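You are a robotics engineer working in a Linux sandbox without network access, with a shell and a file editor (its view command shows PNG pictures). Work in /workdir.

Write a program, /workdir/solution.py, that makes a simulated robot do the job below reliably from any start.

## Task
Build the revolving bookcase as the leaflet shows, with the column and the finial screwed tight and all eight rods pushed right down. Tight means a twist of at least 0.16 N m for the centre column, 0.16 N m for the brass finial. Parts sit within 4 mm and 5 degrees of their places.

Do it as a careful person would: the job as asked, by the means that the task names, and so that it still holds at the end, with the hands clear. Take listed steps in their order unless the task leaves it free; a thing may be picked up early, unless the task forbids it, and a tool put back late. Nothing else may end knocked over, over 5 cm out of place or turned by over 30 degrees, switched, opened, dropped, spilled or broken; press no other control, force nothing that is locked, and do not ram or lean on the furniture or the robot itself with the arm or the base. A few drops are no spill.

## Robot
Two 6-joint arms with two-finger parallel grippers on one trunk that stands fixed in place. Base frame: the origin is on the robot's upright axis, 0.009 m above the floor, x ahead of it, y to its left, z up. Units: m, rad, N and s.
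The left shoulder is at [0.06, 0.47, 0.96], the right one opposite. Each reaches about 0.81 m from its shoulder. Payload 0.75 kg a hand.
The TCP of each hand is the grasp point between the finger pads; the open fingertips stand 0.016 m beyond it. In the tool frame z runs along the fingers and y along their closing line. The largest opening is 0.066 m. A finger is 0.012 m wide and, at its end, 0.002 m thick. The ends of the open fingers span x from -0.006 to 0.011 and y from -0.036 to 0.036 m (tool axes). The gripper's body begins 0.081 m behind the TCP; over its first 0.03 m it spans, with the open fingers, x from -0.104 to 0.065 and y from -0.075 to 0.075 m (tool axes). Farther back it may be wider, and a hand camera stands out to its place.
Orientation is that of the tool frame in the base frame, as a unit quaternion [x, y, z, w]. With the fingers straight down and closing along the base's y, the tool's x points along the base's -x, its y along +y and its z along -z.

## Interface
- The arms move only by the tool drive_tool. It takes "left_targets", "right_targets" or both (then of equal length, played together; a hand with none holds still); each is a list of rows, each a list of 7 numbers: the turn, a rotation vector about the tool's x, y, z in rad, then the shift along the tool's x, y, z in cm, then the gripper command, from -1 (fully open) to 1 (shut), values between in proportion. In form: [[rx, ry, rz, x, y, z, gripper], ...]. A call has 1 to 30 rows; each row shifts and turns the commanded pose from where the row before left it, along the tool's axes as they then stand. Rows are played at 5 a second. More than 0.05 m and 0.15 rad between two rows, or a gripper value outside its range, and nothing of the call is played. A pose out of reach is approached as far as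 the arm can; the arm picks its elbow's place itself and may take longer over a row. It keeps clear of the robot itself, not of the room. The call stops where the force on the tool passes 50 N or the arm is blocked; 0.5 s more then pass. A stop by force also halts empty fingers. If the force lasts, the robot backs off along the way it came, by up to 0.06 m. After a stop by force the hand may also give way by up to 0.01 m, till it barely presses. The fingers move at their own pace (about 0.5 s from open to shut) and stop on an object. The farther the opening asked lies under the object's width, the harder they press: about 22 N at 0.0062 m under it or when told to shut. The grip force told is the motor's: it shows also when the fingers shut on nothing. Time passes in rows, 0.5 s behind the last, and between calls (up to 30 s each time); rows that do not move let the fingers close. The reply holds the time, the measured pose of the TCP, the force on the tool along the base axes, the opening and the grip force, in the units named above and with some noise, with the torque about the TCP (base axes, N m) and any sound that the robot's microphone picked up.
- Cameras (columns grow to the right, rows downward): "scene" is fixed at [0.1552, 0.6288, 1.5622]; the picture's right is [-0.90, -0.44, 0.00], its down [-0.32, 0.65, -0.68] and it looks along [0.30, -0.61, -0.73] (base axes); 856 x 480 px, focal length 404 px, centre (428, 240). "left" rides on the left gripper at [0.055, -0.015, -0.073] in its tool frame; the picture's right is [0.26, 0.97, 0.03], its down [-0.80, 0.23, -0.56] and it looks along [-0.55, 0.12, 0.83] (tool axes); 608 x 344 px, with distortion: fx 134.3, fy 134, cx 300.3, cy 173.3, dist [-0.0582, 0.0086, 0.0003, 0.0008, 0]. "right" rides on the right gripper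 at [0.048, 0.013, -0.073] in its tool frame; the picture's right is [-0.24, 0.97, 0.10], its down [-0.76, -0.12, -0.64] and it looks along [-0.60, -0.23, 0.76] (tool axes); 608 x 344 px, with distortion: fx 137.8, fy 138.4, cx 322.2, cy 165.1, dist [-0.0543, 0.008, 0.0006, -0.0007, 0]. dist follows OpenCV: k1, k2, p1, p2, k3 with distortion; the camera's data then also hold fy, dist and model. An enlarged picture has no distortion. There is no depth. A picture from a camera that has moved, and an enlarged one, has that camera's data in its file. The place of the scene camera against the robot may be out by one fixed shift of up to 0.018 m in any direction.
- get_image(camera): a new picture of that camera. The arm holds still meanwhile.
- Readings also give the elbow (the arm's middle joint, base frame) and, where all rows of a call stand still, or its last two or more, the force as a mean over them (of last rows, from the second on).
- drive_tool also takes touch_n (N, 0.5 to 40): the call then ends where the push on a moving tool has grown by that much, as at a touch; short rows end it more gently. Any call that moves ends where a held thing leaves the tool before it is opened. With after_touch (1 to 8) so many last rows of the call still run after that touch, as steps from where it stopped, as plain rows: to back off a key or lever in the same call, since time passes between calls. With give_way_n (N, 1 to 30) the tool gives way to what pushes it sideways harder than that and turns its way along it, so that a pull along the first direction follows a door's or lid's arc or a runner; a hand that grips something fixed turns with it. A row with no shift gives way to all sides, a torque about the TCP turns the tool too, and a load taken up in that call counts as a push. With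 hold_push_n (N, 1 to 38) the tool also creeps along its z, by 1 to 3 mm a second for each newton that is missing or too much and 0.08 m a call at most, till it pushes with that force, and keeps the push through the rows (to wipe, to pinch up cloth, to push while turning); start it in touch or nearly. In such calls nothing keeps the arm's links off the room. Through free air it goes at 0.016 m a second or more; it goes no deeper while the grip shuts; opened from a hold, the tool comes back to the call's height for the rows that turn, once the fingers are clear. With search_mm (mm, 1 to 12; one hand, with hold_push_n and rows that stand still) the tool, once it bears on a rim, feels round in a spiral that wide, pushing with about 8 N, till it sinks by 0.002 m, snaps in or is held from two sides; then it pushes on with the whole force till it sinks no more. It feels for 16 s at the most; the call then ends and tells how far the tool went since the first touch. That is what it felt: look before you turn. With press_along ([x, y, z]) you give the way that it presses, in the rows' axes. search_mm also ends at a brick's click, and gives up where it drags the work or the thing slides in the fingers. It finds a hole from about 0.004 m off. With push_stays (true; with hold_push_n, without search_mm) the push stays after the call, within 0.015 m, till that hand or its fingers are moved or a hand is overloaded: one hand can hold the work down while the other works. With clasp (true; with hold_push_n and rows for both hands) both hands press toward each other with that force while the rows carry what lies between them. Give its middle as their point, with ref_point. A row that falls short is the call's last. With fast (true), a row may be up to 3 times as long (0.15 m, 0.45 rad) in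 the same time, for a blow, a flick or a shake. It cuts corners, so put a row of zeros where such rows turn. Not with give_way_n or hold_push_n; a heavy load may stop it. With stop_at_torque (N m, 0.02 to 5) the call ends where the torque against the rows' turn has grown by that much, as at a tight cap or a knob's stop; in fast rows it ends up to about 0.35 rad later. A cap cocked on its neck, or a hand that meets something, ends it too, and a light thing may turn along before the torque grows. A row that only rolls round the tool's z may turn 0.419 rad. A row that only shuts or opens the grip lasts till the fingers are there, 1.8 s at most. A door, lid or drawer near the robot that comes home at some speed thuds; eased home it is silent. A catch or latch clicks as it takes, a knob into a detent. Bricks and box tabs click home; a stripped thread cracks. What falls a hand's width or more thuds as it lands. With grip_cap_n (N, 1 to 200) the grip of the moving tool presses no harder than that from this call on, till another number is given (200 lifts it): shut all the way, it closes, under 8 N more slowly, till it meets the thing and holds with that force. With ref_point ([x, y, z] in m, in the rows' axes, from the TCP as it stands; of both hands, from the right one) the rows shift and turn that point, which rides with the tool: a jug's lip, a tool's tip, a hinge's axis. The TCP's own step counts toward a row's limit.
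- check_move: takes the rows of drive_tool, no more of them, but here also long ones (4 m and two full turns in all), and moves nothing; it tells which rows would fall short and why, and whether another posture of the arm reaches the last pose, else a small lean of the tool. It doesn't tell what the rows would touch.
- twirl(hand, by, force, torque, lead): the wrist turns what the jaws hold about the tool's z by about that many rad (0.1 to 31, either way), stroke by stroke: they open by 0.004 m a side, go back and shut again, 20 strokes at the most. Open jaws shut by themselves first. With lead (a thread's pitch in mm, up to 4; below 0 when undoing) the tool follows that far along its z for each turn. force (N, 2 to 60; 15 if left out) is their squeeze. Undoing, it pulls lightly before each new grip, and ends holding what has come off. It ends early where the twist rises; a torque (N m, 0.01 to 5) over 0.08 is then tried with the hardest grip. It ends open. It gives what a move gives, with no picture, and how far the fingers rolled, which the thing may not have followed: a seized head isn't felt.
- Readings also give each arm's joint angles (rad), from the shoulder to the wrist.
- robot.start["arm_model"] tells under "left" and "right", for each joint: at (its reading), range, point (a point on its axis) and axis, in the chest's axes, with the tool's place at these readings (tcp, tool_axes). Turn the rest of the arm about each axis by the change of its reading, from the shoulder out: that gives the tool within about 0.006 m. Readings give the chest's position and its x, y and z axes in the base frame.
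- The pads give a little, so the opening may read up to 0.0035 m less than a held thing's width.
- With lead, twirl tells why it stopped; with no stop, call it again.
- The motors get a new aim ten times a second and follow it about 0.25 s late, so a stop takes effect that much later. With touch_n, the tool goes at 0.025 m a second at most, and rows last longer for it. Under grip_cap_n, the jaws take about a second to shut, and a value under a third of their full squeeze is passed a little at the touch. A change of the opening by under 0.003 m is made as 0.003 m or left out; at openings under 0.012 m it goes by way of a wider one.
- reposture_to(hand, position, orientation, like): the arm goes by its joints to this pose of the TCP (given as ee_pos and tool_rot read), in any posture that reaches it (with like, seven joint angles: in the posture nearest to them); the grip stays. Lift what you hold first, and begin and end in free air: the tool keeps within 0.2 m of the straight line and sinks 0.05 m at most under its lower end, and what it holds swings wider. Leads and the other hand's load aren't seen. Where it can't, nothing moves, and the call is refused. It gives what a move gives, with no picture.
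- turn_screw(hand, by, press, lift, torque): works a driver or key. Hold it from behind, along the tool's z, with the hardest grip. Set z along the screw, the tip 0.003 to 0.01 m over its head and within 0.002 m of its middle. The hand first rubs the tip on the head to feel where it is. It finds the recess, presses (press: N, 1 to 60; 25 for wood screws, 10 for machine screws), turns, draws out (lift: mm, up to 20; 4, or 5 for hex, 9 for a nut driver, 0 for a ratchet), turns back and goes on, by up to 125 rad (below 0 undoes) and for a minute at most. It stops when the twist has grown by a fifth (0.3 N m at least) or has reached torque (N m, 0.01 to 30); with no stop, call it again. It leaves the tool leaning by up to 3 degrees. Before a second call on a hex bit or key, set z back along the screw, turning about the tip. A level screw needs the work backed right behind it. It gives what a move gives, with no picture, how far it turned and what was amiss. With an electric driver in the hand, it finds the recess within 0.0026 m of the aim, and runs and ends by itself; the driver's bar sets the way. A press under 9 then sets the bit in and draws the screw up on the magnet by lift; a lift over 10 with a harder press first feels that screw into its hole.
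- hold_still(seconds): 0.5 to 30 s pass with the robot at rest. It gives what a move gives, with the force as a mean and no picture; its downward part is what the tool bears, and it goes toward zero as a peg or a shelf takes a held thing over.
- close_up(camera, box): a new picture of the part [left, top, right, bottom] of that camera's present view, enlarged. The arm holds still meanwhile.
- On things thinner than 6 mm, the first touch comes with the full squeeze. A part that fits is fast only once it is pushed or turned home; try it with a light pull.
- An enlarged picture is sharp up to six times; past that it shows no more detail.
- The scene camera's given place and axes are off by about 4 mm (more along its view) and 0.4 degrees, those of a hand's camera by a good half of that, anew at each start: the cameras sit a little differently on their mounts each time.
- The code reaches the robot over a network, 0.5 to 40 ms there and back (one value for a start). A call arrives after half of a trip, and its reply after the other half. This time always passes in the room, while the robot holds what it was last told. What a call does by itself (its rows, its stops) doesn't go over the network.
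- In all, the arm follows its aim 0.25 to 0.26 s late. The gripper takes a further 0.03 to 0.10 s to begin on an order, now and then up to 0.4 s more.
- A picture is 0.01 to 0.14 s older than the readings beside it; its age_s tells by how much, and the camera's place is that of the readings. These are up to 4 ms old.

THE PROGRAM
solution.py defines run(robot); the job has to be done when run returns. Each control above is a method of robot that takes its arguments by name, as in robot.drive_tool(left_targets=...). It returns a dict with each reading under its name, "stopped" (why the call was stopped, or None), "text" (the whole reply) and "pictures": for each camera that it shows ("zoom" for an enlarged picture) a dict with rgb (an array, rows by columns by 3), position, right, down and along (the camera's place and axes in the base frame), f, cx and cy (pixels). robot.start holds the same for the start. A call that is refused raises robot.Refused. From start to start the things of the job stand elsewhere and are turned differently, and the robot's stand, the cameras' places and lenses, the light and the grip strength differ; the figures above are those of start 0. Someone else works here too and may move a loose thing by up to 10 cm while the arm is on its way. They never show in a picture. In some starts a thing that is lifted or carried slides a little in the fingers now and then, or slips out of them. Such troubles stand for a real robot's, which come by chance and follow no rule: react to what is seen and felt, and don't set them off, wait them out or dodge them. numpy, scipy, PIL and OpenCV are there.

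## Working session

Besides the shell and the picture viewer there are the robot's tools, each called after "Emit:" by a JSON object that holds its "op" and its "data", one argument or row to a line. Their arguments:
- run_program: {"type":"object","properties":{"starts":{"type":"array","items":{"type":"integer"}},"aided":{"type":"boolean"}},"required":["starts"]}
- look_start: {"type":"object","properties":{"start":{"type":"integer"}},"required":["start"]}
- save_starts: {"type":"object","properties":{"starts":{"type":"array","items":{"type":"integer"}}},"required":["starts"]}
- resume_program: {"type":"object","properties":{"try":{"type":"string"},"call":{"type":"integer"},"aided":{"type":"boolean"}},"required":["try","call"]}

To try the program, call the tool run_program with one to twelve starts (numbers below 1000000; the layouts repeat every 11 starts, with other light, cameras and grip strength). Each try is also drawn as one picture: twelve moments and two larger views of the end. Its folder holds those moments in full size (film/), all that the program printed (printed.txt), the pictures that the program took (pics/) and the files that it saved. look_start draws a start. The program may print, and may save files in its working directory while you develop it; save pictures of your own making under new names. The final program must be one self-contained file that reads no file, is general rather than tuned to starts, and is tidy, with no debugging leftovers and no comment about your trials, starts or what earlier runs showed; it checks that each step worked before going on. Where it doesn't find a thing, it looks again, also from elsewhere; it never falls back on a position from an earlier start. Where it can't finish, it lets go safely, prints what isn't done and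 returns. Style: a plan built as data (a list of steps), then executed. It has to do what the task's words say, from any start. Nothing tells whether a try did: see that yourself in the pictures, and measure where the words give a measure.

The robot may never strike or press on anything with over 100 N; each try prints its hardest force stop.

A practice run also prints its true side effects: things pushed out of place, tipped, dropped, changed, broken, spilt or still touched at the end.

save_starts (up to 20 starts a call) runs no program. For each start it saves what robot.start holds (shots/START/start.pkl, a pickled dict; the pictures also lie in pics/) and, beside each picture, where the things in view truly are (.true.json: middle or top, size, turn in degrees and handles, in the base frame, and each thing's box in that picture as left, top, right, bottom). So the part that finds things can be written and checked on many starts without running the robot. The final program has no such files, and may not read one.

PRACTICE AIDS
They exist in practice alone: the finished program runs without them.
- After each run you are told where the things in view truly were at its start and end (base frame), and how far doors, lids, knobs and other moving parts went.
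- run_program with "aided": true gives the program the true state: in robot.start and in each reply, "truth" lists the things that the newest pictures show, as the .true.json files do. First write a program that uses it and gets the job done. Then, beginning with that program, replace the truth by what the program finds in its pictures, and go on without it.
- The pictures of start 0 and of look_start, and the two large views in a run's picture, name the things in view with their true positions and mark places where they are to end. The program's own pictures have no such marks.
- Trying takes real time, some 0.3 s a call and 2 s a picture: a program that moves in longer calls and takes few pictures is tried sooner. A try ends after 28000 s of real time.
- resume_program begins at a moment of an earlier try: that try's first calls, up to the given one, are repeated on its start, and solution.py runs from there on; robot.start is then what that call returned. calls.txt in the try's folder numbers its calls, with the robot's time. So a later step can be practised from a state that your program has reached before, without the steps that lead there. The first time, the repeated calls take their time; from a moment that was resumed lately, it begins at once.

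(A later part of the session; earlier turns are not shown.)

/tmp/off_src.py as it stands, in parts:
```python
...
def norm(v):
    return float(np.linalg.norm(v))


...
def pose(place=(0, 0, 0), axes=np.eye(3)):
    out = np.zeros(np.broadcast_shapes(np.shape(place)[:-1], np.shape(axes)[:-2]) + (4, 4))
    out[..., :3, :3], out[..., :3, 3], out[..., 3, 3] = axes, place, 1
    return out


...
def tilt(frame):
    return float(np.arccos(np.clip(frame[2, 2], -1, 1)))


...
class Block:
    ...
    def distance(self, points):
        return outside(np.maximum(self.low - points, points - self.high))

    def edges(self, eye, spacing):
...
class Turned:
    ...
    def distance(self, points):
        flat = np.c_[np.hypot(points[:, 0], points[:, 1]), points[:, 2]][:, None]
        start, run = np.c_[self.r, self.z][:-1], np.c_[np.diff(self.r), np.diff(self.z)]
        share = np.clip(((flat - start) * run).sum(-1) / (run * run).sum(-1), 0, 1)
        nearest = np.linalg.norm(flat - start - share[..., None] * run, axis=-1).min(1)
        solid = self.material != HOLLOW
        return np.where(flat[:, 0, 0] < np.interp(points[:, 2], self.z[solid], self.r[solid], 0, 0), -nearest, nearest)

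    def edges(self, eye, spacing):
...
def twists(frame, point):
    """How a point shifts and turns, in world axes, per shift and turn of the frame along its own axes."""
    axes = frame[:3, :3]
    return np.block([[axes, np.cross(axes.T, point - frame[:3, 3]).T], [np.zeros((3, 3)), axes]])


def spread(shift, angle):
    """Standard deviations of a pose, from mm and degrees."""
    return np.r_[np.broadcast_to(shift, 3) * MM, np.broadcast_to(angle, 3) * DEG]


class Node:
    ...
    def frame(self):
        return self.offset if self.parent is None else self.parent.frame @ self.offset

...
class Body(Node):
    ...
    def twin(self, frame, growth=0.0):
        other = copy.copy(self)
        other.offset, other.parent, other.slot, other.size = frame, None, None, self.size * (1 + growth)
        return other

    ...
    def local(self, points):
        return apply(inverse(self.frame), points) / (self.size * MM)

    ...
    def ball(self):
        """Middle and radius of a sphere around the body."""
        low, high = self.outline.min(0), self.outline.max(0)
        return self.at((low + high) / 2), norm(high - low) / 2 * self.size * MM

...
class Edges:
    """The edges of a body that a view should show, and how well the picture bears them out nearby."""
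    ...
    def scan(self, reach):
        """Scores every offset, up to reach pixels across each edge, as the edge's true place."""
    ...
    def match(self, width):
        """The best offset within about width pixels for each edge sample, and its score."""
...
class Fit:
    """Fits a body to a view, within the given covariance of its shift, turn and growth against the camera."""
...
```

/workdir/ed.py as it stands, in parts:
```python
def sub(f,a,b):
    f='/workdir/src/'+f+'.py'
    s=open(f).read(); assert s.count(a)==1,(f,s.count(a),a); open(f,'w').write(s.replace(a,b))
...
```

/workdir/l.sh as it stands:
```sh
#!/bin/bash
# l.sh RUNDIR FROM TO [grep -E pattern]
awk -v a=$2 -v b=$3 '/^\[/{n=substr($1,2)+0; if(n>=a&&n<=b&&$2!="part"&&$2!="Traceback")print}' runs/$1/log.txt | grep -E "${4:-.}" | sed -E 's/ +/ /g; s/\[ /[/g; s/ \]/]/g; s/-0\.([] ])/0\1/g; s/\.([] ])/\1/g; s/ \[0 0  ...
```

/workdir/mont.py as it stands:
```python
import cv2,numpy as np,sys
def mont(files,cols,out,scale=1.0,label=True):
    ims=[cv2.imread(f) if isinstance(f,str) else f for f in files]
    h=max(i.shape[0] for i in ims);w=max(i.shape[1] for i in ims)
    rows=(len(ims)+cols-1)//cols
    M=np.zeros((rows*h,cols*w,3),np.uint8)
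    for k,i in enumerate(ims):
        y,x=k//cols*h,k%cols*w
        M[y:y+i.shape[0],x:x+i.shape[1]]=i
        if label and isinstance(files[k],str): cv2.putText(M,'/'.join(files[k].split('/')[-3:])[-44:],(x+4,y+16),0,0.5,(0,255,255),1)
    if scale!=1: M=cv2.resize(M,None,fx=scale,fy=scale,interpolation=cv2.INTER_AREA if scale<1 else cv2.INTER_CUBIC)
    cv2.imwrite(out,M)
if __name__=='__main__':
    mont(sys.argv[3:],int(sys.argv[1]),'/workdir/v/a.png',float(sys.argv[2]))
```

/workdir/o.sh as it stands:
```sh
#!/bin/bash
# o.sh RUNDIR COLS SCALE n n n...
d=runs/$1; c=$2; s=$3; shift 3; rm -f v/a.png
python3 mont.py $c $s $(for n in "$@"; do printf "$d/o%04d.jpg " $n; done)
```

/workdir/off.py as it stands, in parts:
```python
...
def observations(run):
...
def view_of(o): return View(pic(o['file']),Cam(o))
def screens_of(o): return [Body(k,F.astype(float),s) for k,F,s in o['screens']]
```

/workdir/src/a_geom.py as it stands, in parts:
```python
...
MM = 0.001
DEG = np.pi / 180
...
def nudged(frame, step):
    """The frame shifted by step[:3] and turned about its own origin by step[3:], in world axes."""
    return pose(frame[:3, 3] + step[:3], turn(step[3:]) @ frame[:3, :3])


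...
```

View /workdir/v/a.png

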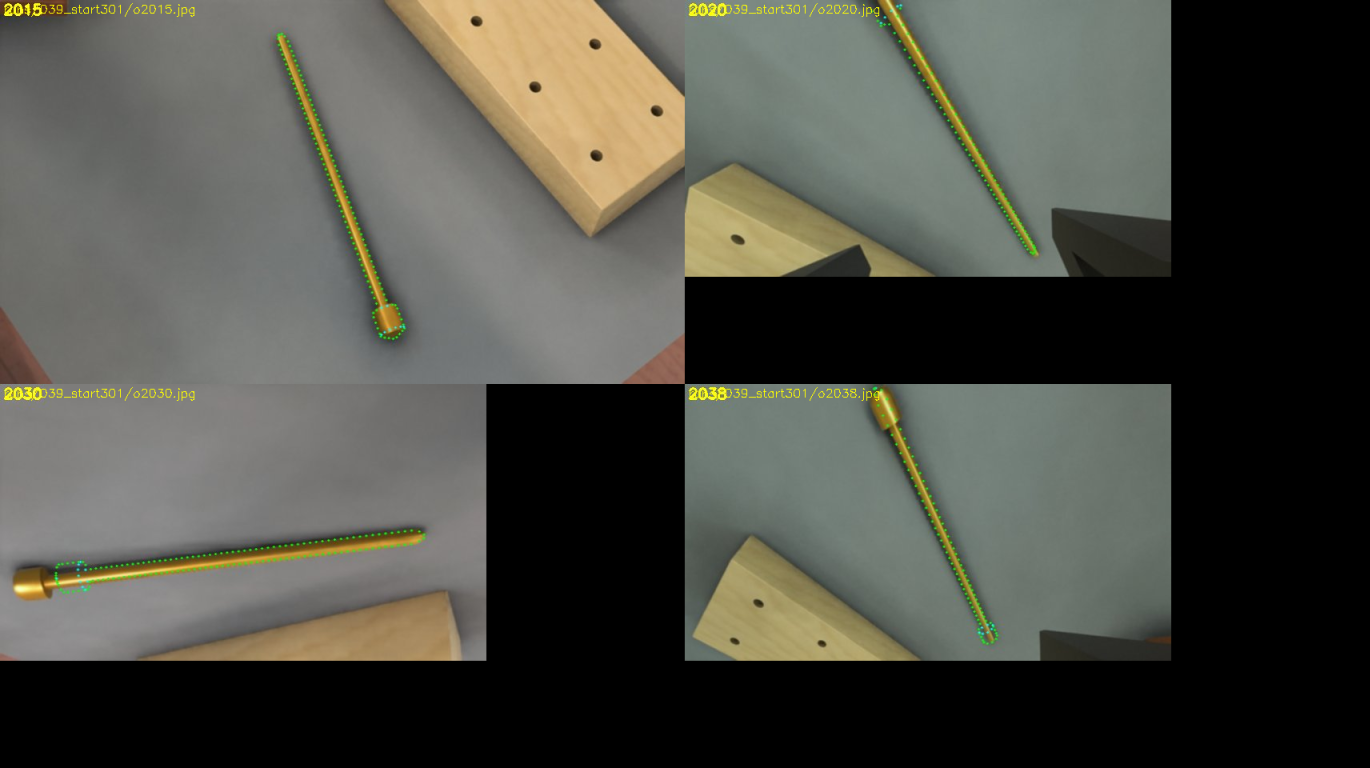

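```bash
cd /workdir && sed -n 125,199p src/f_scene.py; for s in 302 199; do n=$(grep -m1 DROP runs/039_start$s/log.txt | sed -E 's/^\[([0-9]+).*/\1/'); echo "== $s $n"; ./l.sh 039_start$s $n $((n+130)) 'SETB|DROP|take|gauged|search rod|obs.* rod|jaws' | head -32; done
```

```text
        rows = [np.array([[x, y, self.height] for x in xs]) for y in ys]
        corners = np.array([[x, y, z] for x in (-0.15, 0.15) for y in (-0.22, 0.22) for z in (0, 0.12)])
        views = [(self.view(camera, (cells[:, None] + corners).reshape(-1, 3)), cells) for cells in rows]
        return [(view, cells) for view, cells in views if view]

    def resting_places(self, cell, step, supports):
        """A grid of points on the table around the middle of a cell, and on top of the supports there."""
        ticks, sky = np.arange(-0.135, 0.135, step), cell + 50 * EZ
        spots = cell + np.stack(np.meshgrid(ticks, ticks, [0]), -1).reshape(-1, 3)
        rise = 50 - cast_rays(sky, unit(spots - sky), supports)[0]
        return np.r_[spots, spots[rise > 0] + np.outer(rise[rise > 0], EZ)]

    def unease(self, body, others):
        """From 0 up, how far a body cuts into the table or the others, or lacks their support under its middle."""
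        points = skin_of(body, body.frame)
        clear = np.minimum(gaps(points[:, None], 0, others), points[:, 2] - self.height)
        props = (points[clear < max(clear.min(), 0) + 12 * MM] - body.ball()[0]) @ ANY_TURN[:, :3, 0].T
        return ramp(abs(clear.min() - 2.5 * MM), 6.5 * MM, 14.5 * MM) + ramp(-props.max(0).min(), 20 * MM, 50 * MM)

    def search(self, sought, tiles, without, fallen=False):
        """The fits of a body that rests anywhere in the tiles, each borne out by a close-up; the likeliest comes first."""
        step = np.clip(0.07 * sought.ball()[1], 3 * MM, {"stand": 6, "rod": 4}.get(sought.kind, 10) * MM)
        supports = [part for part in self.parts + [self.plinth] if fallen and part not in without]
        growth = 0.008 + np.sqrt(self.belief.covariance[0, 0])
        bodies, hits = [sought.twin(stance) for stance in stances(sought, fallen)], []
        for view, cells in tiles:
            sweep = Sweep(view, self.screens(view.camera, *without))
            for spots in (self.resting_places(cell, step, supports) for cell in cells):
                hits += [(*sweep.best(body, spots, step), view) for body in bodies]

        def refit(view, frame, reach, sway):
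            part = sought.twin(frame)
            root = np.diag(np.r_[np.zeros(6), growth])
            root[:6, :6] = twists(pose(part.ball()[0]), part.place) * (spread(reach + 2, sway) if fallen else spread([reach, reach, 0.5], [0, 0, 5]))
            return Fit(view, part, self.screens(view.camera, *without), root @ root.T)

        def merit(fit):
            return fit.support - (0.3 * self.unease(fit.found, supports) if fallen else 0)

        rough = [(score, refit(view, frame, step / MM, 5)) for score, frame, view in sorted(hits, key=lambda hit: -hit[0])[:30 if fallen else 10]]
        rough = [fit for score, fit in sorted(rough, key=lambda pair: -pair[0] - merit(pair[1])) if fit.count >= 20]
        close = []
        for fit in rough[:10 if fallen else 5]:
            if merit(fit) > max(0.35, merit(rough[0]) - 0.2) and all(norm(fit.found.place - c.body.place) > 0.012 for c in close):
                view = self.view(fit.view.camera, fit.found.corners(), 15 * MM)
                close += [max((refit(view, fit.found.frame, reach, reach) for reach in (1, 3, 5)), key=merit)] if view else []
        return sorted((fit for fit in close if fit.support > FOUND and fit.count >= 30), key=merit, reverse=True)

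    def map_table(self, camera):
        """Maps what a camera shows of the plain and unbroken surface on which the parts lie."""
        grid, eye = FINE_GRID + self.height * EZ, camera.place
        view = self.view(camera, grid.reshape(-1, 3)[::37])
        tone = np.stack(tones(cv2.GaussianBlur(view.sample(view.project(grid)), (0, 0), 0.8)), -1)
        amid, shown = within(np.concatenate([part.corners() for part in self.parts])), view.shows(view.project(grid))
        hidden = grown(np.isfinite(cast_rays(eye, unit(grid - eye).reshape(-1, 3), self.screens(camera))[0]).reshape(amid.shape), 3)
        if not (amid & shown & ~hidden).any():
            return
        plain = (np.abs(tone - np.median(tone[amid & shown & ~hidden], 0)) < [0.6, 0.1, 0.12]).all(-1) & shown
        smooth = (cv2.morphologyEx(tone, cv2.MORPH_GRADIENT, np.ones((3, 3))) < [0.13, 0.05, 0.06]).all(-1)
        patches = cv2.connectedComponents((~grown(hidden | ~plain | ~smooth, 2)).astype(np.uint8), connectivity=4)[1]
        wide = np.isin(patches, patches[~grown(patches == 0, 9)])
        surface = grown(np.isin(patches, patches[~grown(~amid, 5) | grown(amid, 14) & wide]) & (patches > 0), 2)
        self.mapped |= within(grid[surface | amid]) & (surface | amid | plain & ~hidden | grown(hidden, 2) & grown(amid, 8))

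    def free_stops(self, part, axes=np.eye(3)):
        """Frames at which a part can rest on the mapped table, clear of the others, with the given axes turned any way."""
        surface, gap = np.uint8(~grown(~self.mapped, 2)), (15 if part.kind in ("shelf", "top") else 37) * MM
        others, stops = [other for other in self.parts if other is not part], []
        for stance in ANY_TURN @ stance_of(part, axes):
            points = skin_of(part, stance)
            shadow = cv2.fillConvexPoly(np.zeros((91, 91), np.uint8), cv2.convexHull(np.int32(45.5 + points[:, :2] / 0.004)), 1)
            inside = cv2.erode(surface, shadow, borderValue=0) & (FINE_GRID[..., 0] + points[:, 0].min() - gap > 0.185)
            spots = FINE_GRID[::5, ::5][inside[::5, ::5] > 0] + self.height * EZ
            stops.append(shifted(stance, spots[gaps(spots[:, None] + points, 0, others) > gap]))
        return np.concatenate(stops)
== 302 2194
[2194] DROP rod [400.4 -144.2 1017]
[2195] jaws right 26.2 moved [-1.8 -.2 .4] F [2.9 2.5 2.1]
[2196] jaws right .0 moved [-.5 -.2 -.3] F [1.6 1.2 .3]
[2196] SETBACK test drop _f <- travel <- bring <- thread_rod <- insert_rod <- act
[2202] jaws right 22.1 moved [.1 -.1 0] F [.8 .3 .3]
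[2212] search rod ('.89', array([367.3, 36.9, 1081.7]), 14, 133, .963)
[2213] obs scene rod .78 (.78 n62 s1.1) [8.3 3.3 -4.3] [-1.7 1.7 -2.2]
[2214] obs left rod hidden (.00 n0 s.0)
[2215] obs scene rod .79 (.79 n62 s.2) [.2 -.6 -.7]
[2216] obs right rod hidden (.00 n0 s.0)
[2221] obs left rod .10 (.10 n158 s1.0) (.04 n143 s5.6)
[2224] obs right rod .14 (.14 n101 s.8) (.31 n99 s1.0)
[2227] obs left rod .14 (.14 n205 s1.9) (.15 n226 s3.2)
[2230] obs right rod .35 (.35 n115 s1.1) (.32 n104 s.8)
[2234] search rod ('.95', array([332.9, -166.1, 742.5]), -72, 89, .954)
[2235] obs right rod .94 (.94 n51 s2.6) [2 1.2 -24.3] [-1 3.1 .2]
[2236] obs right rod .96 (.96 n52 s1.7) [.5 .6 -13.4] [-.4 1.3 0]
[2237] obs scene rod .01 (.01 n35 s1.2) (.00 n0 s3.6)
[2238] obs left rod .54 (.44 n45 s4.2) (.59 n45 s2.8)
[2240] obs right rod .54 (.70 n121 s1.9) (.71 n120 s1.3)
[2244] obs right rod .54 (.69 n98 s1.5) (.67 n101 s1.1)
[2255] search rod ('.80', array([303.4, 136.9, 1093.8]), 17, 140, .968) ('.81', array([306.4, 140 , 1088.8]), 21, 136, .969)
[2256] obs scene rod .53 (.53 n97 s.7) (.21 n56 s1.8)
[2257] obs left rod hidden (.24 n19 s.9) (.30 n21 s.8)
[2258] obs scene rod .54 (.55 n91 s.6) (.12 n74 s2.4)
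[2259] obs right rod .00 (.00 n64 s.0) (.00 n65 s.0)
[2261] obs left rod .15 (.15 n120 s1.4) (.20 n83 s3.2)
[2265] obs right rod .20 (.20 n83 s3.2) (.19 n83 s2.1)
[2269] obs left rod .20 (.20 n117 s2.5) (.13 n94 s2.3)
[2272] obs right rod .28 (.28 n75 s1.9) (.25 n78 s1.3)
[2273] obs scene rod .74 (.55 n82 s.9) (.74 n82 s.6) [-4.5 .6 4.7] [1 -.2 1.5]
[2274] obs left rod hidden (.49 n10 s.9)
== 199 1892
[1892] DROP rod [497.8 -166.2 1031.6]
[1893] jaws right 27.4 moved [-1.3 1.6 .1] F [2.8 1.8 1.2]
[1894] jaws right .0 moved [-.1 0 0] F [2.4 1.6 1.4]
[1894] SETBACK test drop _f <- travel <- bring <- thread_rod <- insert_rod <- act
[1899] jaws right 22.1 moved [-.7 1 -.1] F [-.3 .3 -.3]
[1914] search rod ('.93', array([326.7, -133.7, 889.1]), 143, 140, 1.05) ('.82', array([340.3, -336.1, 734.4]), 138, 88, 1.032)
[1915] obs scene rod .95 (.95 n29 s.8) [.2 -1.7 2.6] [-1.6 1.5 .2]
[1916] obs right rod 1.00 (.14 n37 s1.7) (1.00 n15 s4.2) [.6 33.2 .3] [-.2 -.4 -20.8]
[1917] obs scene rod .04 (.04 n80 s1.7) (.41 n107 s3.6)
[1918] obs left rod hidden (.00 n0 s.0)
[1922] obs right rod .11 (.11 n71 s2.2) (.12 n52 s1.3)
[1926] obs left rod hidden (.00 n0 s2.3)
[1930] obs right rod .09 (.09 n72 s.8) (.10 n65 s1.8)
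[1933] obs left rod hidden (.77 n6 s3.6)
[1934] obs scene rod hidden (.00 n0 s.0)
[1934] obs rod out of sight
[1935] obs scene rod hidden (.00 n0 s.0)
[1936] obs left rod .77 (.77 n133 s.9) [2.6 -3.7 2.2] [-2.1 1.9 .4]
[1939] obs right rod .83 (.83 n111 s2.5) [-3.1 3.3 3.6] [-.5 .8 -.9]
[1939] gauged rod [323 -319.9 5.2] tilt 91.5
[1939] take rod [339.7 -336.5 747.2] right 2.1 dir [-1 -97 -26] [.1 12.3 194.7]
[1941] obs right rod .74 (.74 n89 s1.0) (.74 n89 s1.0) [-.6 .4 1.1] [-.5 .4 .1]
[1943] obs right rod .71 (.71 n98 s2.4) (.71 n97 s1.3) [0 .7 1.5] [-.6 .6 -.1]
[1945] obs right rod .65 (.65 n102 s1.5) (.66 n103 s1.8) [.3 .7 1.5] [-.6 .6 -.2]
[1949] jaws right 5.0 moved [-1.2 -.7 -.2] F [-.2 -.1 1.5]
[1950] jaws right 23.8 moved F [-.9 -.1 1.1]
[1950] SETBACK the fingers missed the rod pinch <- seize <- take <- fetch <- fetch_for <- stow <- insert_rod <- act
[1955] jaws right 45.9 moved [-.1 -.1 .1] F [-3.1 -2.1 .1]
[1961] obs scene rod hidden (.92 n12 s1.9)
[1962] obs left rod hidden (.00 n0 s.0)
[1963] obs right rod .68 (.68 n101 s3.3) (.66 n101 s.8) [-.2 .3 .5] [-.2 .2 -.1]
[1963] take rod [339.1 -334.3 751.9] right 2.41 dir [-1 -97 -26] [.1 12.3 194.6]
```

```bash
cd /workdir && grep -n "^class \|^def " src/c_vision.py && sed -n '/^class Fit/,/^class Sweep/p' src/c_vision.py
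```

```text
5:def ramp(value, zero, one):
9:def tones(rgb):
15:def likeness(material, bright, red, yellow):
32:def contrast(materials, kinds, inner, outer):
51:def colour_cast(rgb):
64:class View:
93:def cast_rays(eye, rays, bodies):
106:class Edges:
183:class Fit:
246:class Sweep:
class Fit:
    """Fits a body to a view, within the given covariance of its shift, turn and growth against the camera."""

    def __init__(self, view, body, others, covariance):
        self.view, self.body, self.others = view, body, others
        values, vectors = np.linalg.eigh(covariance)
        self.root = vectors * np.sqrt(np.maximum(values, 1e-14))
        self.guess = np.zeros(7)
        self.information, self.gradient = np.zeros((7, 7)), np.zeros(7)
        self.support, self.count = 0.0, 0
        spread = self.search()
        if spread:
            for width in np.geomspace(max(spread, 2.5), 1.5, 4) + body.play * view.f / norm(body.place - view.frame[:3, 3]):
                self.refine(width)
        self.found = self.placed()
        self.surprise = norm(self.guess)

    def placed(self):
        step = self.root @ self.guess
        return self.body.twin(nudged(self.body.frame, step[:6]), step[6])

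    def search(self):
        """Narrows down the pose by sampling; returns the pixels of doubt that are left, or 0 if nothing shows."""
        edges = Edges(self.view, self.body, self.others, 9.0)
        if len(edges) < 6:
            return 0
        moves = edges.jacobian(self.body.place) @ self.root
        doubt = np.percentile(np.linalg.norm(moves, axis=1), 90)
        edges.scan(np.clip(3.5 * doubt, 6, 160))
        random = np.random.default_rng(0)
        mean, root = np.zeros(7), 1.3 * np.eye(7)
        for blur in np.geomspace(max(0.5 * doubt, 1.5), max(0.06 * doubt, 1.2), 6) / edges.coarse:
            score = cv2.GaussianBlur(cv2.dilate(edges.score, np.ones((1, int(blur) * 2 + 1))), (int(blur) * 4 + 3, 1), 0.7 * blur)
            trials = mean + random.standard_normal((500, 7)) @ root.T
            index = np.rint((moves @ trials.T - edges.offsets[0]) / edges.coarse).astype(int)
            total = np.take_along_axis(score, index.clip(0, score.shape[1] - 1), 1).mean(0) - 0.004 * (trials ** 2).sum(1)
            best = trials[np.argsort(-total)[:40]]
            mean, root = best[:20].mean(0), np.linalg.cholesky(1.3 * np.cov(best.T) + 1e-6 * np.eye(7))
        self.guess = best[0]
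        return max(0.12 * doubt, 2.0)

    def refine(self, width):
        body = self.placed()
        edges = Edges(self.view, body, self.others)
        self.count = len(edges)
        if not self.count:
            self.support = 0.0
            return
        edges.scan(2.5 * width)
        offsets, score = edges.match(width)
        jacobian = edges.jacobian(body.place)
        moves, step = jacobian @ self.root, np.zeros(7)
        trust = np.where((edges.kind == CREASE) | (edges.material == STEEL), 0.3, 1.0)
        for _ in range(4):
            weight = trust * score / (1 + ((offsets - moves @ step) / (0.6 * width)) ** 2) ** 2
            step = np.linalg.solve(moves.T @ (moves * weight[:, None]) + np.eye(7), moves.T @ (weight * offsets) - self.guess)
        self.guess = self.guess + step
        rest = offsets - moves @ step
        self.information, self.gradient = jacobian.T @ (jacobian * weight[:, None]), jacobian.T @ (weight * rest)
        slack = 1.0 + (0.25 * MM + body.play) * self.view.f / norm(edges.points.mean(0) - self.view.frame[:3, 3])
        self.support = np.average((np.abs(rest) < slack) * ramp(score, 0.1, 0.35), weights=trust)


class Sweep:
```

```bash
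cd /workdir && sed -n '/def sighting/,$p' src/b_tree.py; sed -n '/^class Edges/,/^class Fit/p' src/c_vision.py
```

```text
    def sighting(self, body, camera):
        """As relation, with the error that any one picture of the body has."""
        rows, covariance = self.relation(body, camera, body.place)
        corners = body.corners()
        middle, length = corners.mean(0), np.ptp(corners, axis=0).max()
        error = 0.15 * MM + 0.2 * MM * norm(middle - camera.place)
        root = np.eye(7)
        root[:6, :6] = twists(pose(middle), body.place)
        root[:3, 6] = body.place - middle
        root = root * np.r_[[error] * 3, [2 * error / length] * 3, 2.5 * error / length]
        return rows, covariance + root @ root.T

    def absorb(self, fit):
        """Takes a fit into account."""
        body, camera = fit.body, fit.view.camera
        seen, done = inverse(fit.view.frame) @ fit.found.frame, 0
        for _ in range(3):
            rows, covariance = self.sighting(body, camera)
            error = np.r_[gap(camera.frame @ seen, body.frame), fit.found.size / body.size - 1]
            gain = self.covariance @ rows.T @ np.linalg.inv(np.eye(7) + fit.information @ covariance)
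            step = gain @ (fit.gradient + fit.information @ (error + (rows * done).sum(1)))
            self.correct(step - done)
            done = step
        self.covariance -= gain @ fit.information @ rows @ self.covariance
        self.covariance = (self.covariance + self.covariance.T) / 2
        fit.view.frame = camera.frame

    def correct(self, step):
        self.size *= 1 + step[0]
        for node in self.nodes:
            node.correct(step[node.slot])
            if isinstance(node, Body):
                node.size = self.size
class Edges:
    """The edges of a body that a view should show, and how well the picture bears them out nearby."""

    def __init__(self, view, body, others, spacing=6.0):
        eye = view.frame[:3, 3]
        corners = body.corners()
        distance = max(norm(corners.mean(0) - eye), 0.05)
        step = min(spacing * distance / view.f, np.ptp(corners, axis=0).max() / 12) / MM
        shapes = body.shapes + MARKS.get(body.kind, [])
        rows = np.concatenate([np.zeros((0, 11))] + [row for shape in shapes for row in shape.edges(body.local(eye), step)])
        rows = rows[view.shows(view.project(body.at(rows[:, :3])), 4)]
        points = body.at(rows[:, :3])
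        pixels = view.project(points)
        along = unit(view.project(body.at(rows[:, :3] + 0.1 * rows[:, 3:6])) - pixels)
        across = along[:, ::-1] * [1, -1]
        outward = view.project(body.at(rows[:, :3] + 0.1 * rows[:, 6:9])) - pixels
        across *= np.where((across * outward).sum(1) < 0, -1, 1)[:, None]
        depth = np.linalg.norm(points - eye, axis=1)
        beside = view.rays(pixels + 2 * across)
        own, behind = cast_rays(eye, beside, [body])
        foreign, backdrop = cast_rays(eye, beside, others)
        front = np.minimum(cast_rays(eye, unit(points - eye), [body])[0] + 4 * MM,
                           cast_rays(eye, view.rays(pixels - 2 * across), others)[0])
        backdrop = np.where(own < foreign, behind, backdrop)
        kind = np.select([rows[:, 9] != OUTLINE, backdrop == rows[:, 10], np.isin([backdrop, rows[:, 10]], WOODS).all(0)],
                         [rows[:, 9], CREASE, OVERLAP], OUTLINE)
        seen = np.flatnonzero((front > depth - 2 * MM) & (foreign > depth - 3 * MM - 6 * depth / view.f))
        cells = np.c_[pixels // (0.5 * step * MM * view.f / distance), across.round()]
        seen = np.sort(seen[np.unique(cells[seen], axis=0, return_index=True)[1]])
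        self.view = view
        self.points, self.pixels, self.across = points[seen], pixels[seen], across[seen]
        self.kind, self.material = kind[seen].astype(int), rows[seen, 10]

    def __len__(self):
        return len(self.points)

    def thinned(self, count):
        """A few of the edge samples, spread over the outline."""
        rows = np.flatnonzero(self.kind == self.kind.min())
        rows = rows[np.linspace(0, len(rows) - 1, count).astype(int)]
        few = copy.copy(self)
        few.points, few.across, few.kind, few.material = self.points[rows], self.across[rows], self.kind[rows], self.material[rows]
        return few

    def jacobian(self, origin):
        """Pixels that each edge moves outward per shift, turn about the origin and growth of the body."""
        local = apply(inverse(self.view.frame), self.points)
        slope = np.c_[self.across, -(self.across * local[:, :2]).sum(1) / local[:, 2]] * self.view.f / local[:, 2:]
        slope, lever = slope @ self.view.frame[:3, :3].T, self.points - origin
        return np.c_[slope, np.cross(lever, slope), (lever * slope).sum(1)]

    def scan(self, reach):
        """Scores every offset, up to reach pixels across each edge, as the edge's true place."""
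        coarse = int(np.clip(np.ceil(reach / 28), 1, 6))
        half = int(np.ceil(reach / coarse))
        offsets = np.arange(-half - 3, half + 4) * coarse
        along = self.across[:, ::-1] * [1, -1]
        line = self.pixels[:, None] + offsets[:, None] * self.across[:, None]
        strips = self.view.sample(line[:, None] + (np.array([-1.5, 0, 1.5]) * coarse)[:, None, None] * along[:, None, None], coarse)
        rgb = strips.mean(1)
        tone, middle = np.array(tones(rgb)), np.s_[:, 3:-3]
        score = contrast(self.material, self.kind[:, None], tone[..., 1:-5], tone[..., 5:-1])
        slope = np.linalg.norm(rgb[:, 2:] - rgb[:, :-2], axis=-1)
        sideways = np.linalg.norm(strips[:, 2] - strips[:, 0], axis=-1)[middle] / 1.5
        score *= ramp(sideways / (slope[:, 2:-2] + 3), 1.0, 0.5) * self.view.shows(line[middle])
        self.offsets, self.score, self.slope, self.coarse = offsets[3:-3], score, slope[:, 1:-1], coarse

    def match(self, width):
        """The best offset within about width pixels for each edge sample, and its score."""
        before, here, after = self.slope[:, :-2], self.slope[:, 1:-1], self.slope[:, 2:]
        score = self.score * ((here >= before) & (here >= after))
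        best = (score * np.exp(-0.5 * (self.offsets / width) ** 2)).argmax(1)
        pick = np.arange(len(best)), best
        bend = np.minimum(before[pick] + after[pick] - 2 * here[pick], -1e-6)
        return self.offsets[best] + self.coarse * np.clip(0.5 * (before[pick] - after[pick]) / bend, -0.5, 0.5), score[pick]


class Fit:
```

```bash
cd /workdir && timeout 500 python3 - <<'E'
from off import *
import collections
for run in ('039_start301','039_start302','039_start199','039_start298'):
    O=[o for o in observations(run) if o['part'].kind=='rod' and (o['r'] or 0)>.8]
    R=collections.defaultdict(list)
    for i,o in enumerate(O):
        b=o['part']; ly=tilt(b.frame)>1
        if not ly and i%4: continue
        v=view_of(o); sc=screens_of(o)
        root=np.zeros((7,7)); root[:6,:6]=twists(pose(b.ball()[0]),b.place)*spread(.7,.3)
        f=Fit(v,b,sc,root@root.T)
        if f.support<.75 or f.count<40: continue
        e=Edges(v,f.found,sc); e.scan(4); off,s=e.match(1.5)
        m=(s>.3)&(f.found.local(e.points)[:,2]<170)
        if m.sum()<20: continue
        k=norm(b.ball()[0]-v.frame[:3,3])/v.f*1e3
        R[o['cam'],ly].append((off[m].mean(),off[m].mean()*k))
    print(run,{k:(len(x),np.mean(x,0).round(2).tolist(),np.std(x,0).round(2)[1]) for k,x in R.items()})
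E
```

```text
039_start301 {('scene', False): (4, [-0.22, -0.08], 0.05), ('right', False): (16, [-0.09, -0.05], 0.09), ('left', False): (15, [-0.13, -0.09], 0.1), ('scene', True): (15, [-0.87, -0.37], 0.18), ('right', True): (6, [-1.3, -0.74], 0.13), ('left', True): (2, [0.34, 0.14], 0.2)}
039_start302 {('scene', False): (21, [-0.03, -0.02], 0.04), ('right', False): (19, [-0.16, -0.08], 0.07), ('left', False): (11, [-0.11, -0.08], 0.08), ('right', True): (10, [-1.07, -0.59], 0.17), ('left', True): (2, [0.85, 0.48], 0.08), ('scene', True): (6, [0.01, 0.0], 0.11)}
039_start199 {('scene', False): (11, [-0.14, -0.05], 0.08), ('right', False): (15, [-0.07, -0.04], 0.08), ('left', False): (17, [-0.16, -0.13], 0.13), ('right', True): (1, [-1.17, -0.66], 0.0)}
039_start298 {('scene', False): (5, [-0.31, -0.13], 0.04), ('right', False): (18, [-0.24, -0.13], 0.08), ('left', False): (18, [-0.07, -0.06], 0.11)}
```

```bash
cd /workdir && cat ed.py && python3 - <<'E'
from ed import *
sub('c_vision','''        jacobian = edges.jacobian(body.place)
        moves, step = jacobian @ self.root, np.zeros(7)
''','''        jacobian = edges.jacobian(body.place)
        # How thick a rod looks depends on what it mirrors, so its swell must not count toward its distance.
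        mean = 0.9 * (body.kind == "rod") * score / (score.sum() + 1e-6)
        swell = mean @ offsets
        offsets, jacobian = offsets - swell, jacobian - mean @ jacobian
        moves, step = jacobian @ self.root, np.zeros(7)
''')
sub('c_vision','(np.abs(rest) < slack)','(np.abs(rest + 0.5 * swell) < slack)')
E
cat > t7.py <<'E'
from off import *
for run,ns in (('039_start301',(2013,2014,2015,2020,2031,2033,2038)),('039_start302',(2235,2236)),('039_start298',(1739,1741,1746,1748))):
    for o in observations(run):
        if o['n'] in ns and o['part'].kind=='rod':
            b=o['part'];v=view_of(o);f=Fit(v,b,screens_of(o),np.array(o['cov'],float))
            print(run[-3:],o['n'],o['cam'],'%.2f n%d s%.1f'%(f.support,f.count,f.surprise),(f.found.place-b.place)*1e3,(f.found.ball()[0]-b.ball()[0])*1e3)
E
timeout 200 python3 t7.py
```

```text
def sub(f,a,b):
    f='/workdir/src/'+f+'.py'
    s=open(f).read(); assert s.count(a)==1,(f,s.count(a),a); open(f,'w').write(s.replace(a,b))
def method(f,name,text):
    """replace def/class `name` (with its indentation) by text"""
    import re
    f='/workdir/src/'+f+'.py';s=open(f).read()
    m=list(re.finditer(r'^( *)(def|class) '+name+r'\b',s,re.M));assert len(m)==1,(name,len(m));m=m[0]
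    e=re.compile(r'\n+(?= {0,%d}\S)'%len(m.group(1))).search(s,m.end())
    open(f,'w').write(s[:m.start()]+text.strip('\n')+(s[e.start():] if e else '\n'))
301 2013 scene 0.98 n147 s1.2 [-1.09 -0.45  2.34] [-0.87 -0.75  3.32]
301 2014 right 0.92 n73 s3.1 [-3.52 -2.24  9.24] [-3.79 -2.16 13.06]
301 2015 scene 0.97 n161 s1.4 [-0.75 -0.35  2.56] [-0.65 -0.82  2.86]
301 2020 right 0.90 n116 s2.1 [-0.61  0.09  1.25] [-0.65  0.06  0.97]
301 2031 scene 0.44 n15 s0.9 [ 6.41 -3.17  1.32] [ 1.12 -1.29 -0.04]
301 2033 left 0.82 n158 s0.1 [ 0.02 -0.01  0.02] [ 0.02 -0.02 -0.01]
301 2038 right 0.82 n109 s2.0 [ 0.79 -0.23 -0.19] [0.11 0.01 0.  ]
302 2235 right 0.94 n52 s1.0 [ 1.   0.2 -1. ] [ 0.86  0.4  -0.99]
302 2236 right 0.96 n52 s0.8 [0.64 0.05 0.06] [ 0.46  0.16 -0.49]
298 1739 right 0.82 n44 s0.8 [ 0.19 12.65  0.05] [ 0.18  6.18 -0.22]
298 1741 left 0.86 n67 s0.2 [ 0.01  0.02 -0.04] [-0.01 -0.06 -0.03]
298 1746 right 0.86 n48 s0.3 [-0.01 -0.28  0.05] [ 0.   -0.24  0.05]
298 1748 left 0.87 n86 s0.1 [-0.03  0.07 -0.02] [ 0.    0.04 -0.01]
```

```bash
cd /workdir && cat > t7.py <<'E'
from off import *
for run,n,d,r in (('039_start301',2013,[3.9,3.1,-7.8],[2.3,-.9,.2]),('039_start302',2235,[2,1.2,-24.3],[-1,3.1,.2]),('039_start298',1741,[-3.2,4.5,-.1],[1.5,1,-.4])):
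    for o in observations(run):
        if o['n']==n and o['part'].kind=='rod':
            b=o['part'];b=b.twin(nudged(b.frame,-np.r_[np.array(d)*MM,np.array(r)*DEG]));v=view_of(o);f=Fit(v,b,screens_of(o),np.array(o['cov'],float))
            print(run[-3:],o['n'],o['cam'],'%.2f n%d s%.1f'%(f.support,f.count,f.surprise),(f.found.place-b.place)*1e3,(f.found.ball()[0]-b.ball()[0])*1e3)
E
timeout 200 python3 t7.py; sed -n 1,105p src/a_geom.py | grep -A4 "^def " | grep -v '^--' | grep -v '^$' | head -80
```

```text
301 2013 scene 0.98 n147 s1.3 [-0.89 -0.76  4.21] [-1.23 -0.99  5.09]
302 2235 right 0.96 n50 s1.7 [ 1.96  0.37 -1.94] [ 1.78  0.5  -1.5 ]
298 1741 left 0.91 n68 s1.7 [-0.68 -0.62 -0.09] [-0.43 -0.41 -0.1 ]
def norm(v):
    return float(np.linalg.norm(v))
def unit(v):
    v = np.asarray(v, float)
    return v / np.maximum(np.linalg.norm(v, axis=-1, keepdims=True), 1e-12)
def turn(vector):
    return cv2.Rodrigues(np.asarray(vector, float))[0]
def turn_of(matrix):
    return Rotation.from_matrix(matrix).as_rotvec()
def pose(place=(0, 0, 0), axes=np.eye(3)):
    out = np.zeros(np.broadcast_shapes(np.shape(place)[:-1], np.shape(axes)[:-2]) + (4, 4))
    out[..., :3, :3], out[..., :3, 3], out[..., 3, 3] = axes, place, 1
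    return out
def upright(place, yaw=0.0):
    return pose(place, turn(EZ * yaw))
def inverse(frame):
    return pose(-frame[:3, :3].T @ frame[:3, 3], frame[:3, :3].T)
def apply(frame, points):
    return np.asarray(points, float) @ frame[:3, :3].T + frame[:3, 3]
def shifted(frame, shift):
    return pose(frame[..., :3, 3] + shift, frame[..., :3, :3])
def nudged(frame, step):
    """The frame shifted by step[:3] and turned about its own origin by step[3:], in world axes."""
    return pose(frame[:3, 3] + step[:3], turn(step[3:]) @ frame[:3, :3])
def gap(goal, frame):
    """The step that nudges the frame onto the goal."""
    return np.r_[goal[:3, 3] - frame[:3, 3], turn_of(goal[:3, :3] @ frame[:3, :3].T)]
def bearing(v):
    return float(np.arctan2(v[1], v[0]))
def heading(angle):
    return np.array([np.cos(angle), np.sin(angle), 0.0])
def wrap(angle, period=2 * np.pi):
    return (angle + period / 2) % period - period / 2
def level(v):
    return np.array([v[0], v[1], 0.0])
def away(points, place):
    return np.linalg.norm((points - place)[..., :2], axis=-1)
def tilt(frame):
    return float(np.arccos(np.clip(frame[2, 2], -1, 1)))
def swing(a, b):
    """The smallest rotation that takes the direction a to b."""
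    axis = np.cross(a, b)
    return turn(unit(axis) * np.arctan2(norm(axis), np.dot(a, b)))
def twist_of(matrix):
    """The part of a rotation that turns about the vertical."""
    return float(np.arctan2(matrix[1, 0] - matrix[0, 1], matrix[0, 0] + matrix[1, 1]))
def squared_up(columns):
    u, _, v = np.linalg.svd(np.array(columns, float).T)
    return u @ v
```

```bash
cd /workdir && ./l.sh 039_start302 2274 2770 'SETB|DROP|take|gauged|search rod|relay|stow' | head -40; echo; ./l.sh 039_start199 1963 2500 'SETB|DROP|take|gauged|search rod|relay|stow|shortfall' | head -60
```

```text
[2303] search rod ('.76', array([405.9, 49.4, 1021.5]), -3, 114, .966)
[2323] search rod ('.89', array([385.2, -148.6, 741.3]), -71, 89, .953)
[2338] search rod
[2345] search rod ('.93', array([385.1, -149.8, 746.3]), -72, 90, .96)
[2349] gauged rod [400.4 -154.9 2.7] tilt 89.7
[2349] stow rod
[2349] take rod [386.6 -149.5 748.5] right 3.09 dir [0 -100 0] [-.1 13.5 175.8]
[2377] SETBACK the fingers missed the rod pinch <- seize <- take <- fetch <- fetch_for <- stow <- insert_rod <- act
[2395] search rod ('.75', array([339.7, 51 , 1081.4]), 13, 132, .965) ('.73', array([366 , 40.2, 1082.6]), 18, 132, .963)
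[2434] search rod ('.83', array([463.8, 126 , 931.9]), -19, 60, .958)
[2460] search rod ('.85', array([323.6, 134.1, 1095.1]), 13, 141, .964) ('.84', array([389.5, 167.6, 1092.7]), 23, 138, .966)
[2506] search rod ('.88', array([363.1, 85.3, 1021.7]), -1, 110, .965)
[2525] search rod ('.76', array([389.2, -78.1, 1081]), 162, 130, .968)
[2549] search rod ('.78', array([584.8, 69.8, 819.5]), 172, 112, .976) ('.78', array([657.4, 78.9, 774.8]), -170, 85, .979)
[2553] gauged rod [565.6 97.8 139.8] tilt 109.2
[2578] search rod
[2588] search rod ('.84', array([302.6, 138.5, 1091.6]), 20, 137, .969) ('.84', array([394.1, 168.3, 1090.2]), 20, 137, .967)
[2624] SETBACK in recover the rod is nowhere to be seen seek <- recover <- _rec
[2636] stow rod
[2636] take rod [390.5 166 1090.6] right 2.8 dir [9 -86 -50] [-1.1 10.1 149.3]
[2652] SETBACK the fingers missed the rod pinch <- seize <- take <- fetch <- fetch_for <- stow <- insert_rod <- act
[2664] stow rod
[2664] take rod [390.2 167 1091.6] right 2.79 dir [8 -76 -64] [-.9 8.4 151]
[2676] SETBACK the fingers missed the rod pinch <- seize <- take <- fetch <- fetch_for <- stow <- insert_rod <- act
[2688] stow rod
[2688] take rod [390.2 166.9 1091.7] right 2.79 dir [8 -76 -64] [-.9 8.4 151]
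[2702] SETBACK the fingers missed the rod pinch <- seize <- take <- fetch <- fetch_for <- stow <- insert_rod <- act
[2714] stow rod
[2714] take rod [390.1 167.2 1092.4] right 2.76 dir [8 -76 -64] [-.9 8.4 151]
[2729] SETBACK the fingers missed the rod pinch <- seize <- take <- fetch <- fetch_for <- stow <- insert_rod <- act
[2741] stow rod
[2741] take rod [390 167.6 1093.1] right 2.44 dir [9 -86 -50] [-1.4 13.1 177]
[2760] SETBACK stopped in row 26 (right hand): the held thing left the tool; the commanded pose is now the measured one send <- follow <- _f <- travel <- bring <- seat <-

[1963] stow rod
[1963] take rod [339.1 -334.3 751.9] right 2.41 dir [-1 -97 -26] [.1 12.3 194.6]
[1984] SETBACK the fingers missed the rod pinch <- seize <- take <- fetch <- fetch_for <- stow <- insert_rod <- act
[1995] stow rod
[1995] take rod [339.2 -333.3 753.9] right 2.61 dir [-1 -97 -26] [.1 12.3 194.6]
[2013] SETBACK the fingers missed the rod pinch <- seize <- take <- fetch <- fetch_for <- stow <- insert_rod <- act
[2026] stow rod
[2026] take rod [339.4 -332.4 754.8] right 2.74 dir [-1 -97 -26] [.1 12.3 194.6]
[2044] SETBACK the fingers missed the rod pinch <- seize <- take <- fetch <- fetch_for <- stow <- insert_rod <- act
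[2057] stow rod
[2057] take rod [338.7 -331.1 755.1] right 2.82 dir [-1 -97 -26] [.1 12.3 194.6]
[2074] SETBACK the fingers missed the rod pinch <- seize <- take <- fetch <- fetch_for <- stow <- insert_rod <- act
[2085] stow rod
[2085] take rod [338.4 -330.3 754.4] right 3.08 dir [-1 -87 -50] [.1 10.2 88.2]
[2126] shortfall 33.2
[2148] shortfall 33.1
[2166] shortfall 28.9
[2186] shortfall 28.7
[2204] shortfall 29.5
[2224] shortfall 29.9
[2243] shortfall 29.8
[2270] shortfall 29.6
[2292] shortfall 30.0
[2314] shortfall 29.7
[2334] shortfall 30.0
[2358] shortfall 30.6
[2358] SETBACK the rod does not go down lower <- seat <- stow <- insert_rod <- act
[2366] stow rod
[2399] SETBACK the rod is not as it was in the fingers sight <- shortfall <- lower <- seat <- stow <- insert_rod <- act
```

```bash
cd /workdir && ./l.sh 039_start302 2345 2392 'SETB|take|gauged|glide|trim|YIE|jaws|obs.* rod' | head -40; ls runs/039_start302/film | tail -4; ./o.sh 039_start302 3 0.6 $(grep -E '^\[23(4[6-9]|5[0-9]|8[0-9]|9[0-4])\] +obs (right|scene) rod [0-9h]' runs/039_start302/log.txt | sed -E 's/^\[([0-9]+).*/\1/' | uniq | head -9)
```

```text
[2346] obs right rod .83 (.83 n52 s1.2) [1.2 5.6 -9.4] [-.3 .9 .4]
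[2347] obs right rod .78 (.78 n54 s1.6) [1 4 -7.3] [0 .7 .2]
[2348] obs scene rod hidden (.00 n0 s.0)
[2349] obs left rod .74 (.74 n65 s2.8) (.66 n56 s2.1) [-.6 -9.3 15.7] [.5 -1.4 -.9]
[2349] gauged rod [400.4 -154.9 2.7] tilt 89.7
[2349] take rod [386.6 -149.5 748.5] right 3.09 dir [0 -100 0] [-.1 13.5 175.8]
[2352] obs right rod 1.00 (1.00 n99 s1.8) [-1.2 .2 2.2] [.4 -1.3 .2]
[2353] glide right [218 -204.2 796] miss [-.7 -1 -1] [0 -.1 .4] F [.4 .6 1.3] w 24.5 
[2354] obs right rod 1.00 (1.00 n106 s1.4) [-.4 -.2 .8] [.2 -.5 0]
[2355] glide right [217.5 -204.3 764.1] miss [-1.9 -.5 -23.2] [.1 -.1 .5] F [1 .4 1.8] w 24.5 
[2356] glide right [217.5 -204.3 764.1] miss [-.9 .4 -22.9] [.4 -.3 .6] F [.8 1 .7] w 24.5 
[2357] glide right [217.5 -204.3 764.1] miss [-.6 .7 -22.7] [.4 -.3 .6] F [.8 1.2 .2] w 24.5 
[2358] glide right [217.5 -204.3 764.1] miss [.4 1 -22.8] [.5 -.3 .5] F [.4 .9 .9] w 24.5 
[2359] glide right [217.5 -204.3 764.1] miss [-.1 1 -22.6] [.4 -.3 .3] F [.5 1.2 2] w 24.5 
[2360] glide right [217.5 -204.3 764.1] miss [.1 2.3 -21.8] [.4 -.4 .3] F [0 2.6 .9] w 24.5 
[2361] obs right rod 1.00 (1.00 n105 s1.3) [-.2 -.1 .2] [.1 -.2 0]
[2375] trim 14 off [.2 -1.8 7.4]
[2376] jaws right .0 moved [.5 .7 .5] F [-.1 .2 1.7]
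[2377] jaws right 24.0 moved [.2 .4 0] F [-.1 .7 1]
[2377] SETBACK the fingers missed the rod pinch <- seize <- take <- fetch <- fetch_for <- stow <- insert_rod <- act
[2381] jaws right 46.1 moved [-.3 -1.5 -.3] F [1.5 2.8 -2]
[2382] glide right [218.3 -206.3 818.2] miss [.4 1.9 -5.7] [-.4 .2 -.1] F [0 -.4 -2.1] w 46.1 
[2387] obs scene rod hidden (.00 n0 s.0)
[2388] obs left rod .01 (.01 n66 s.1) (.05 n61 s1.3)
[2389] obs right rod .00 (.00 n101 s.0) (.06 n70 s2.8)
08_2893s.png
09_3602s.png
10_4203s.png
11_4781s.png
```

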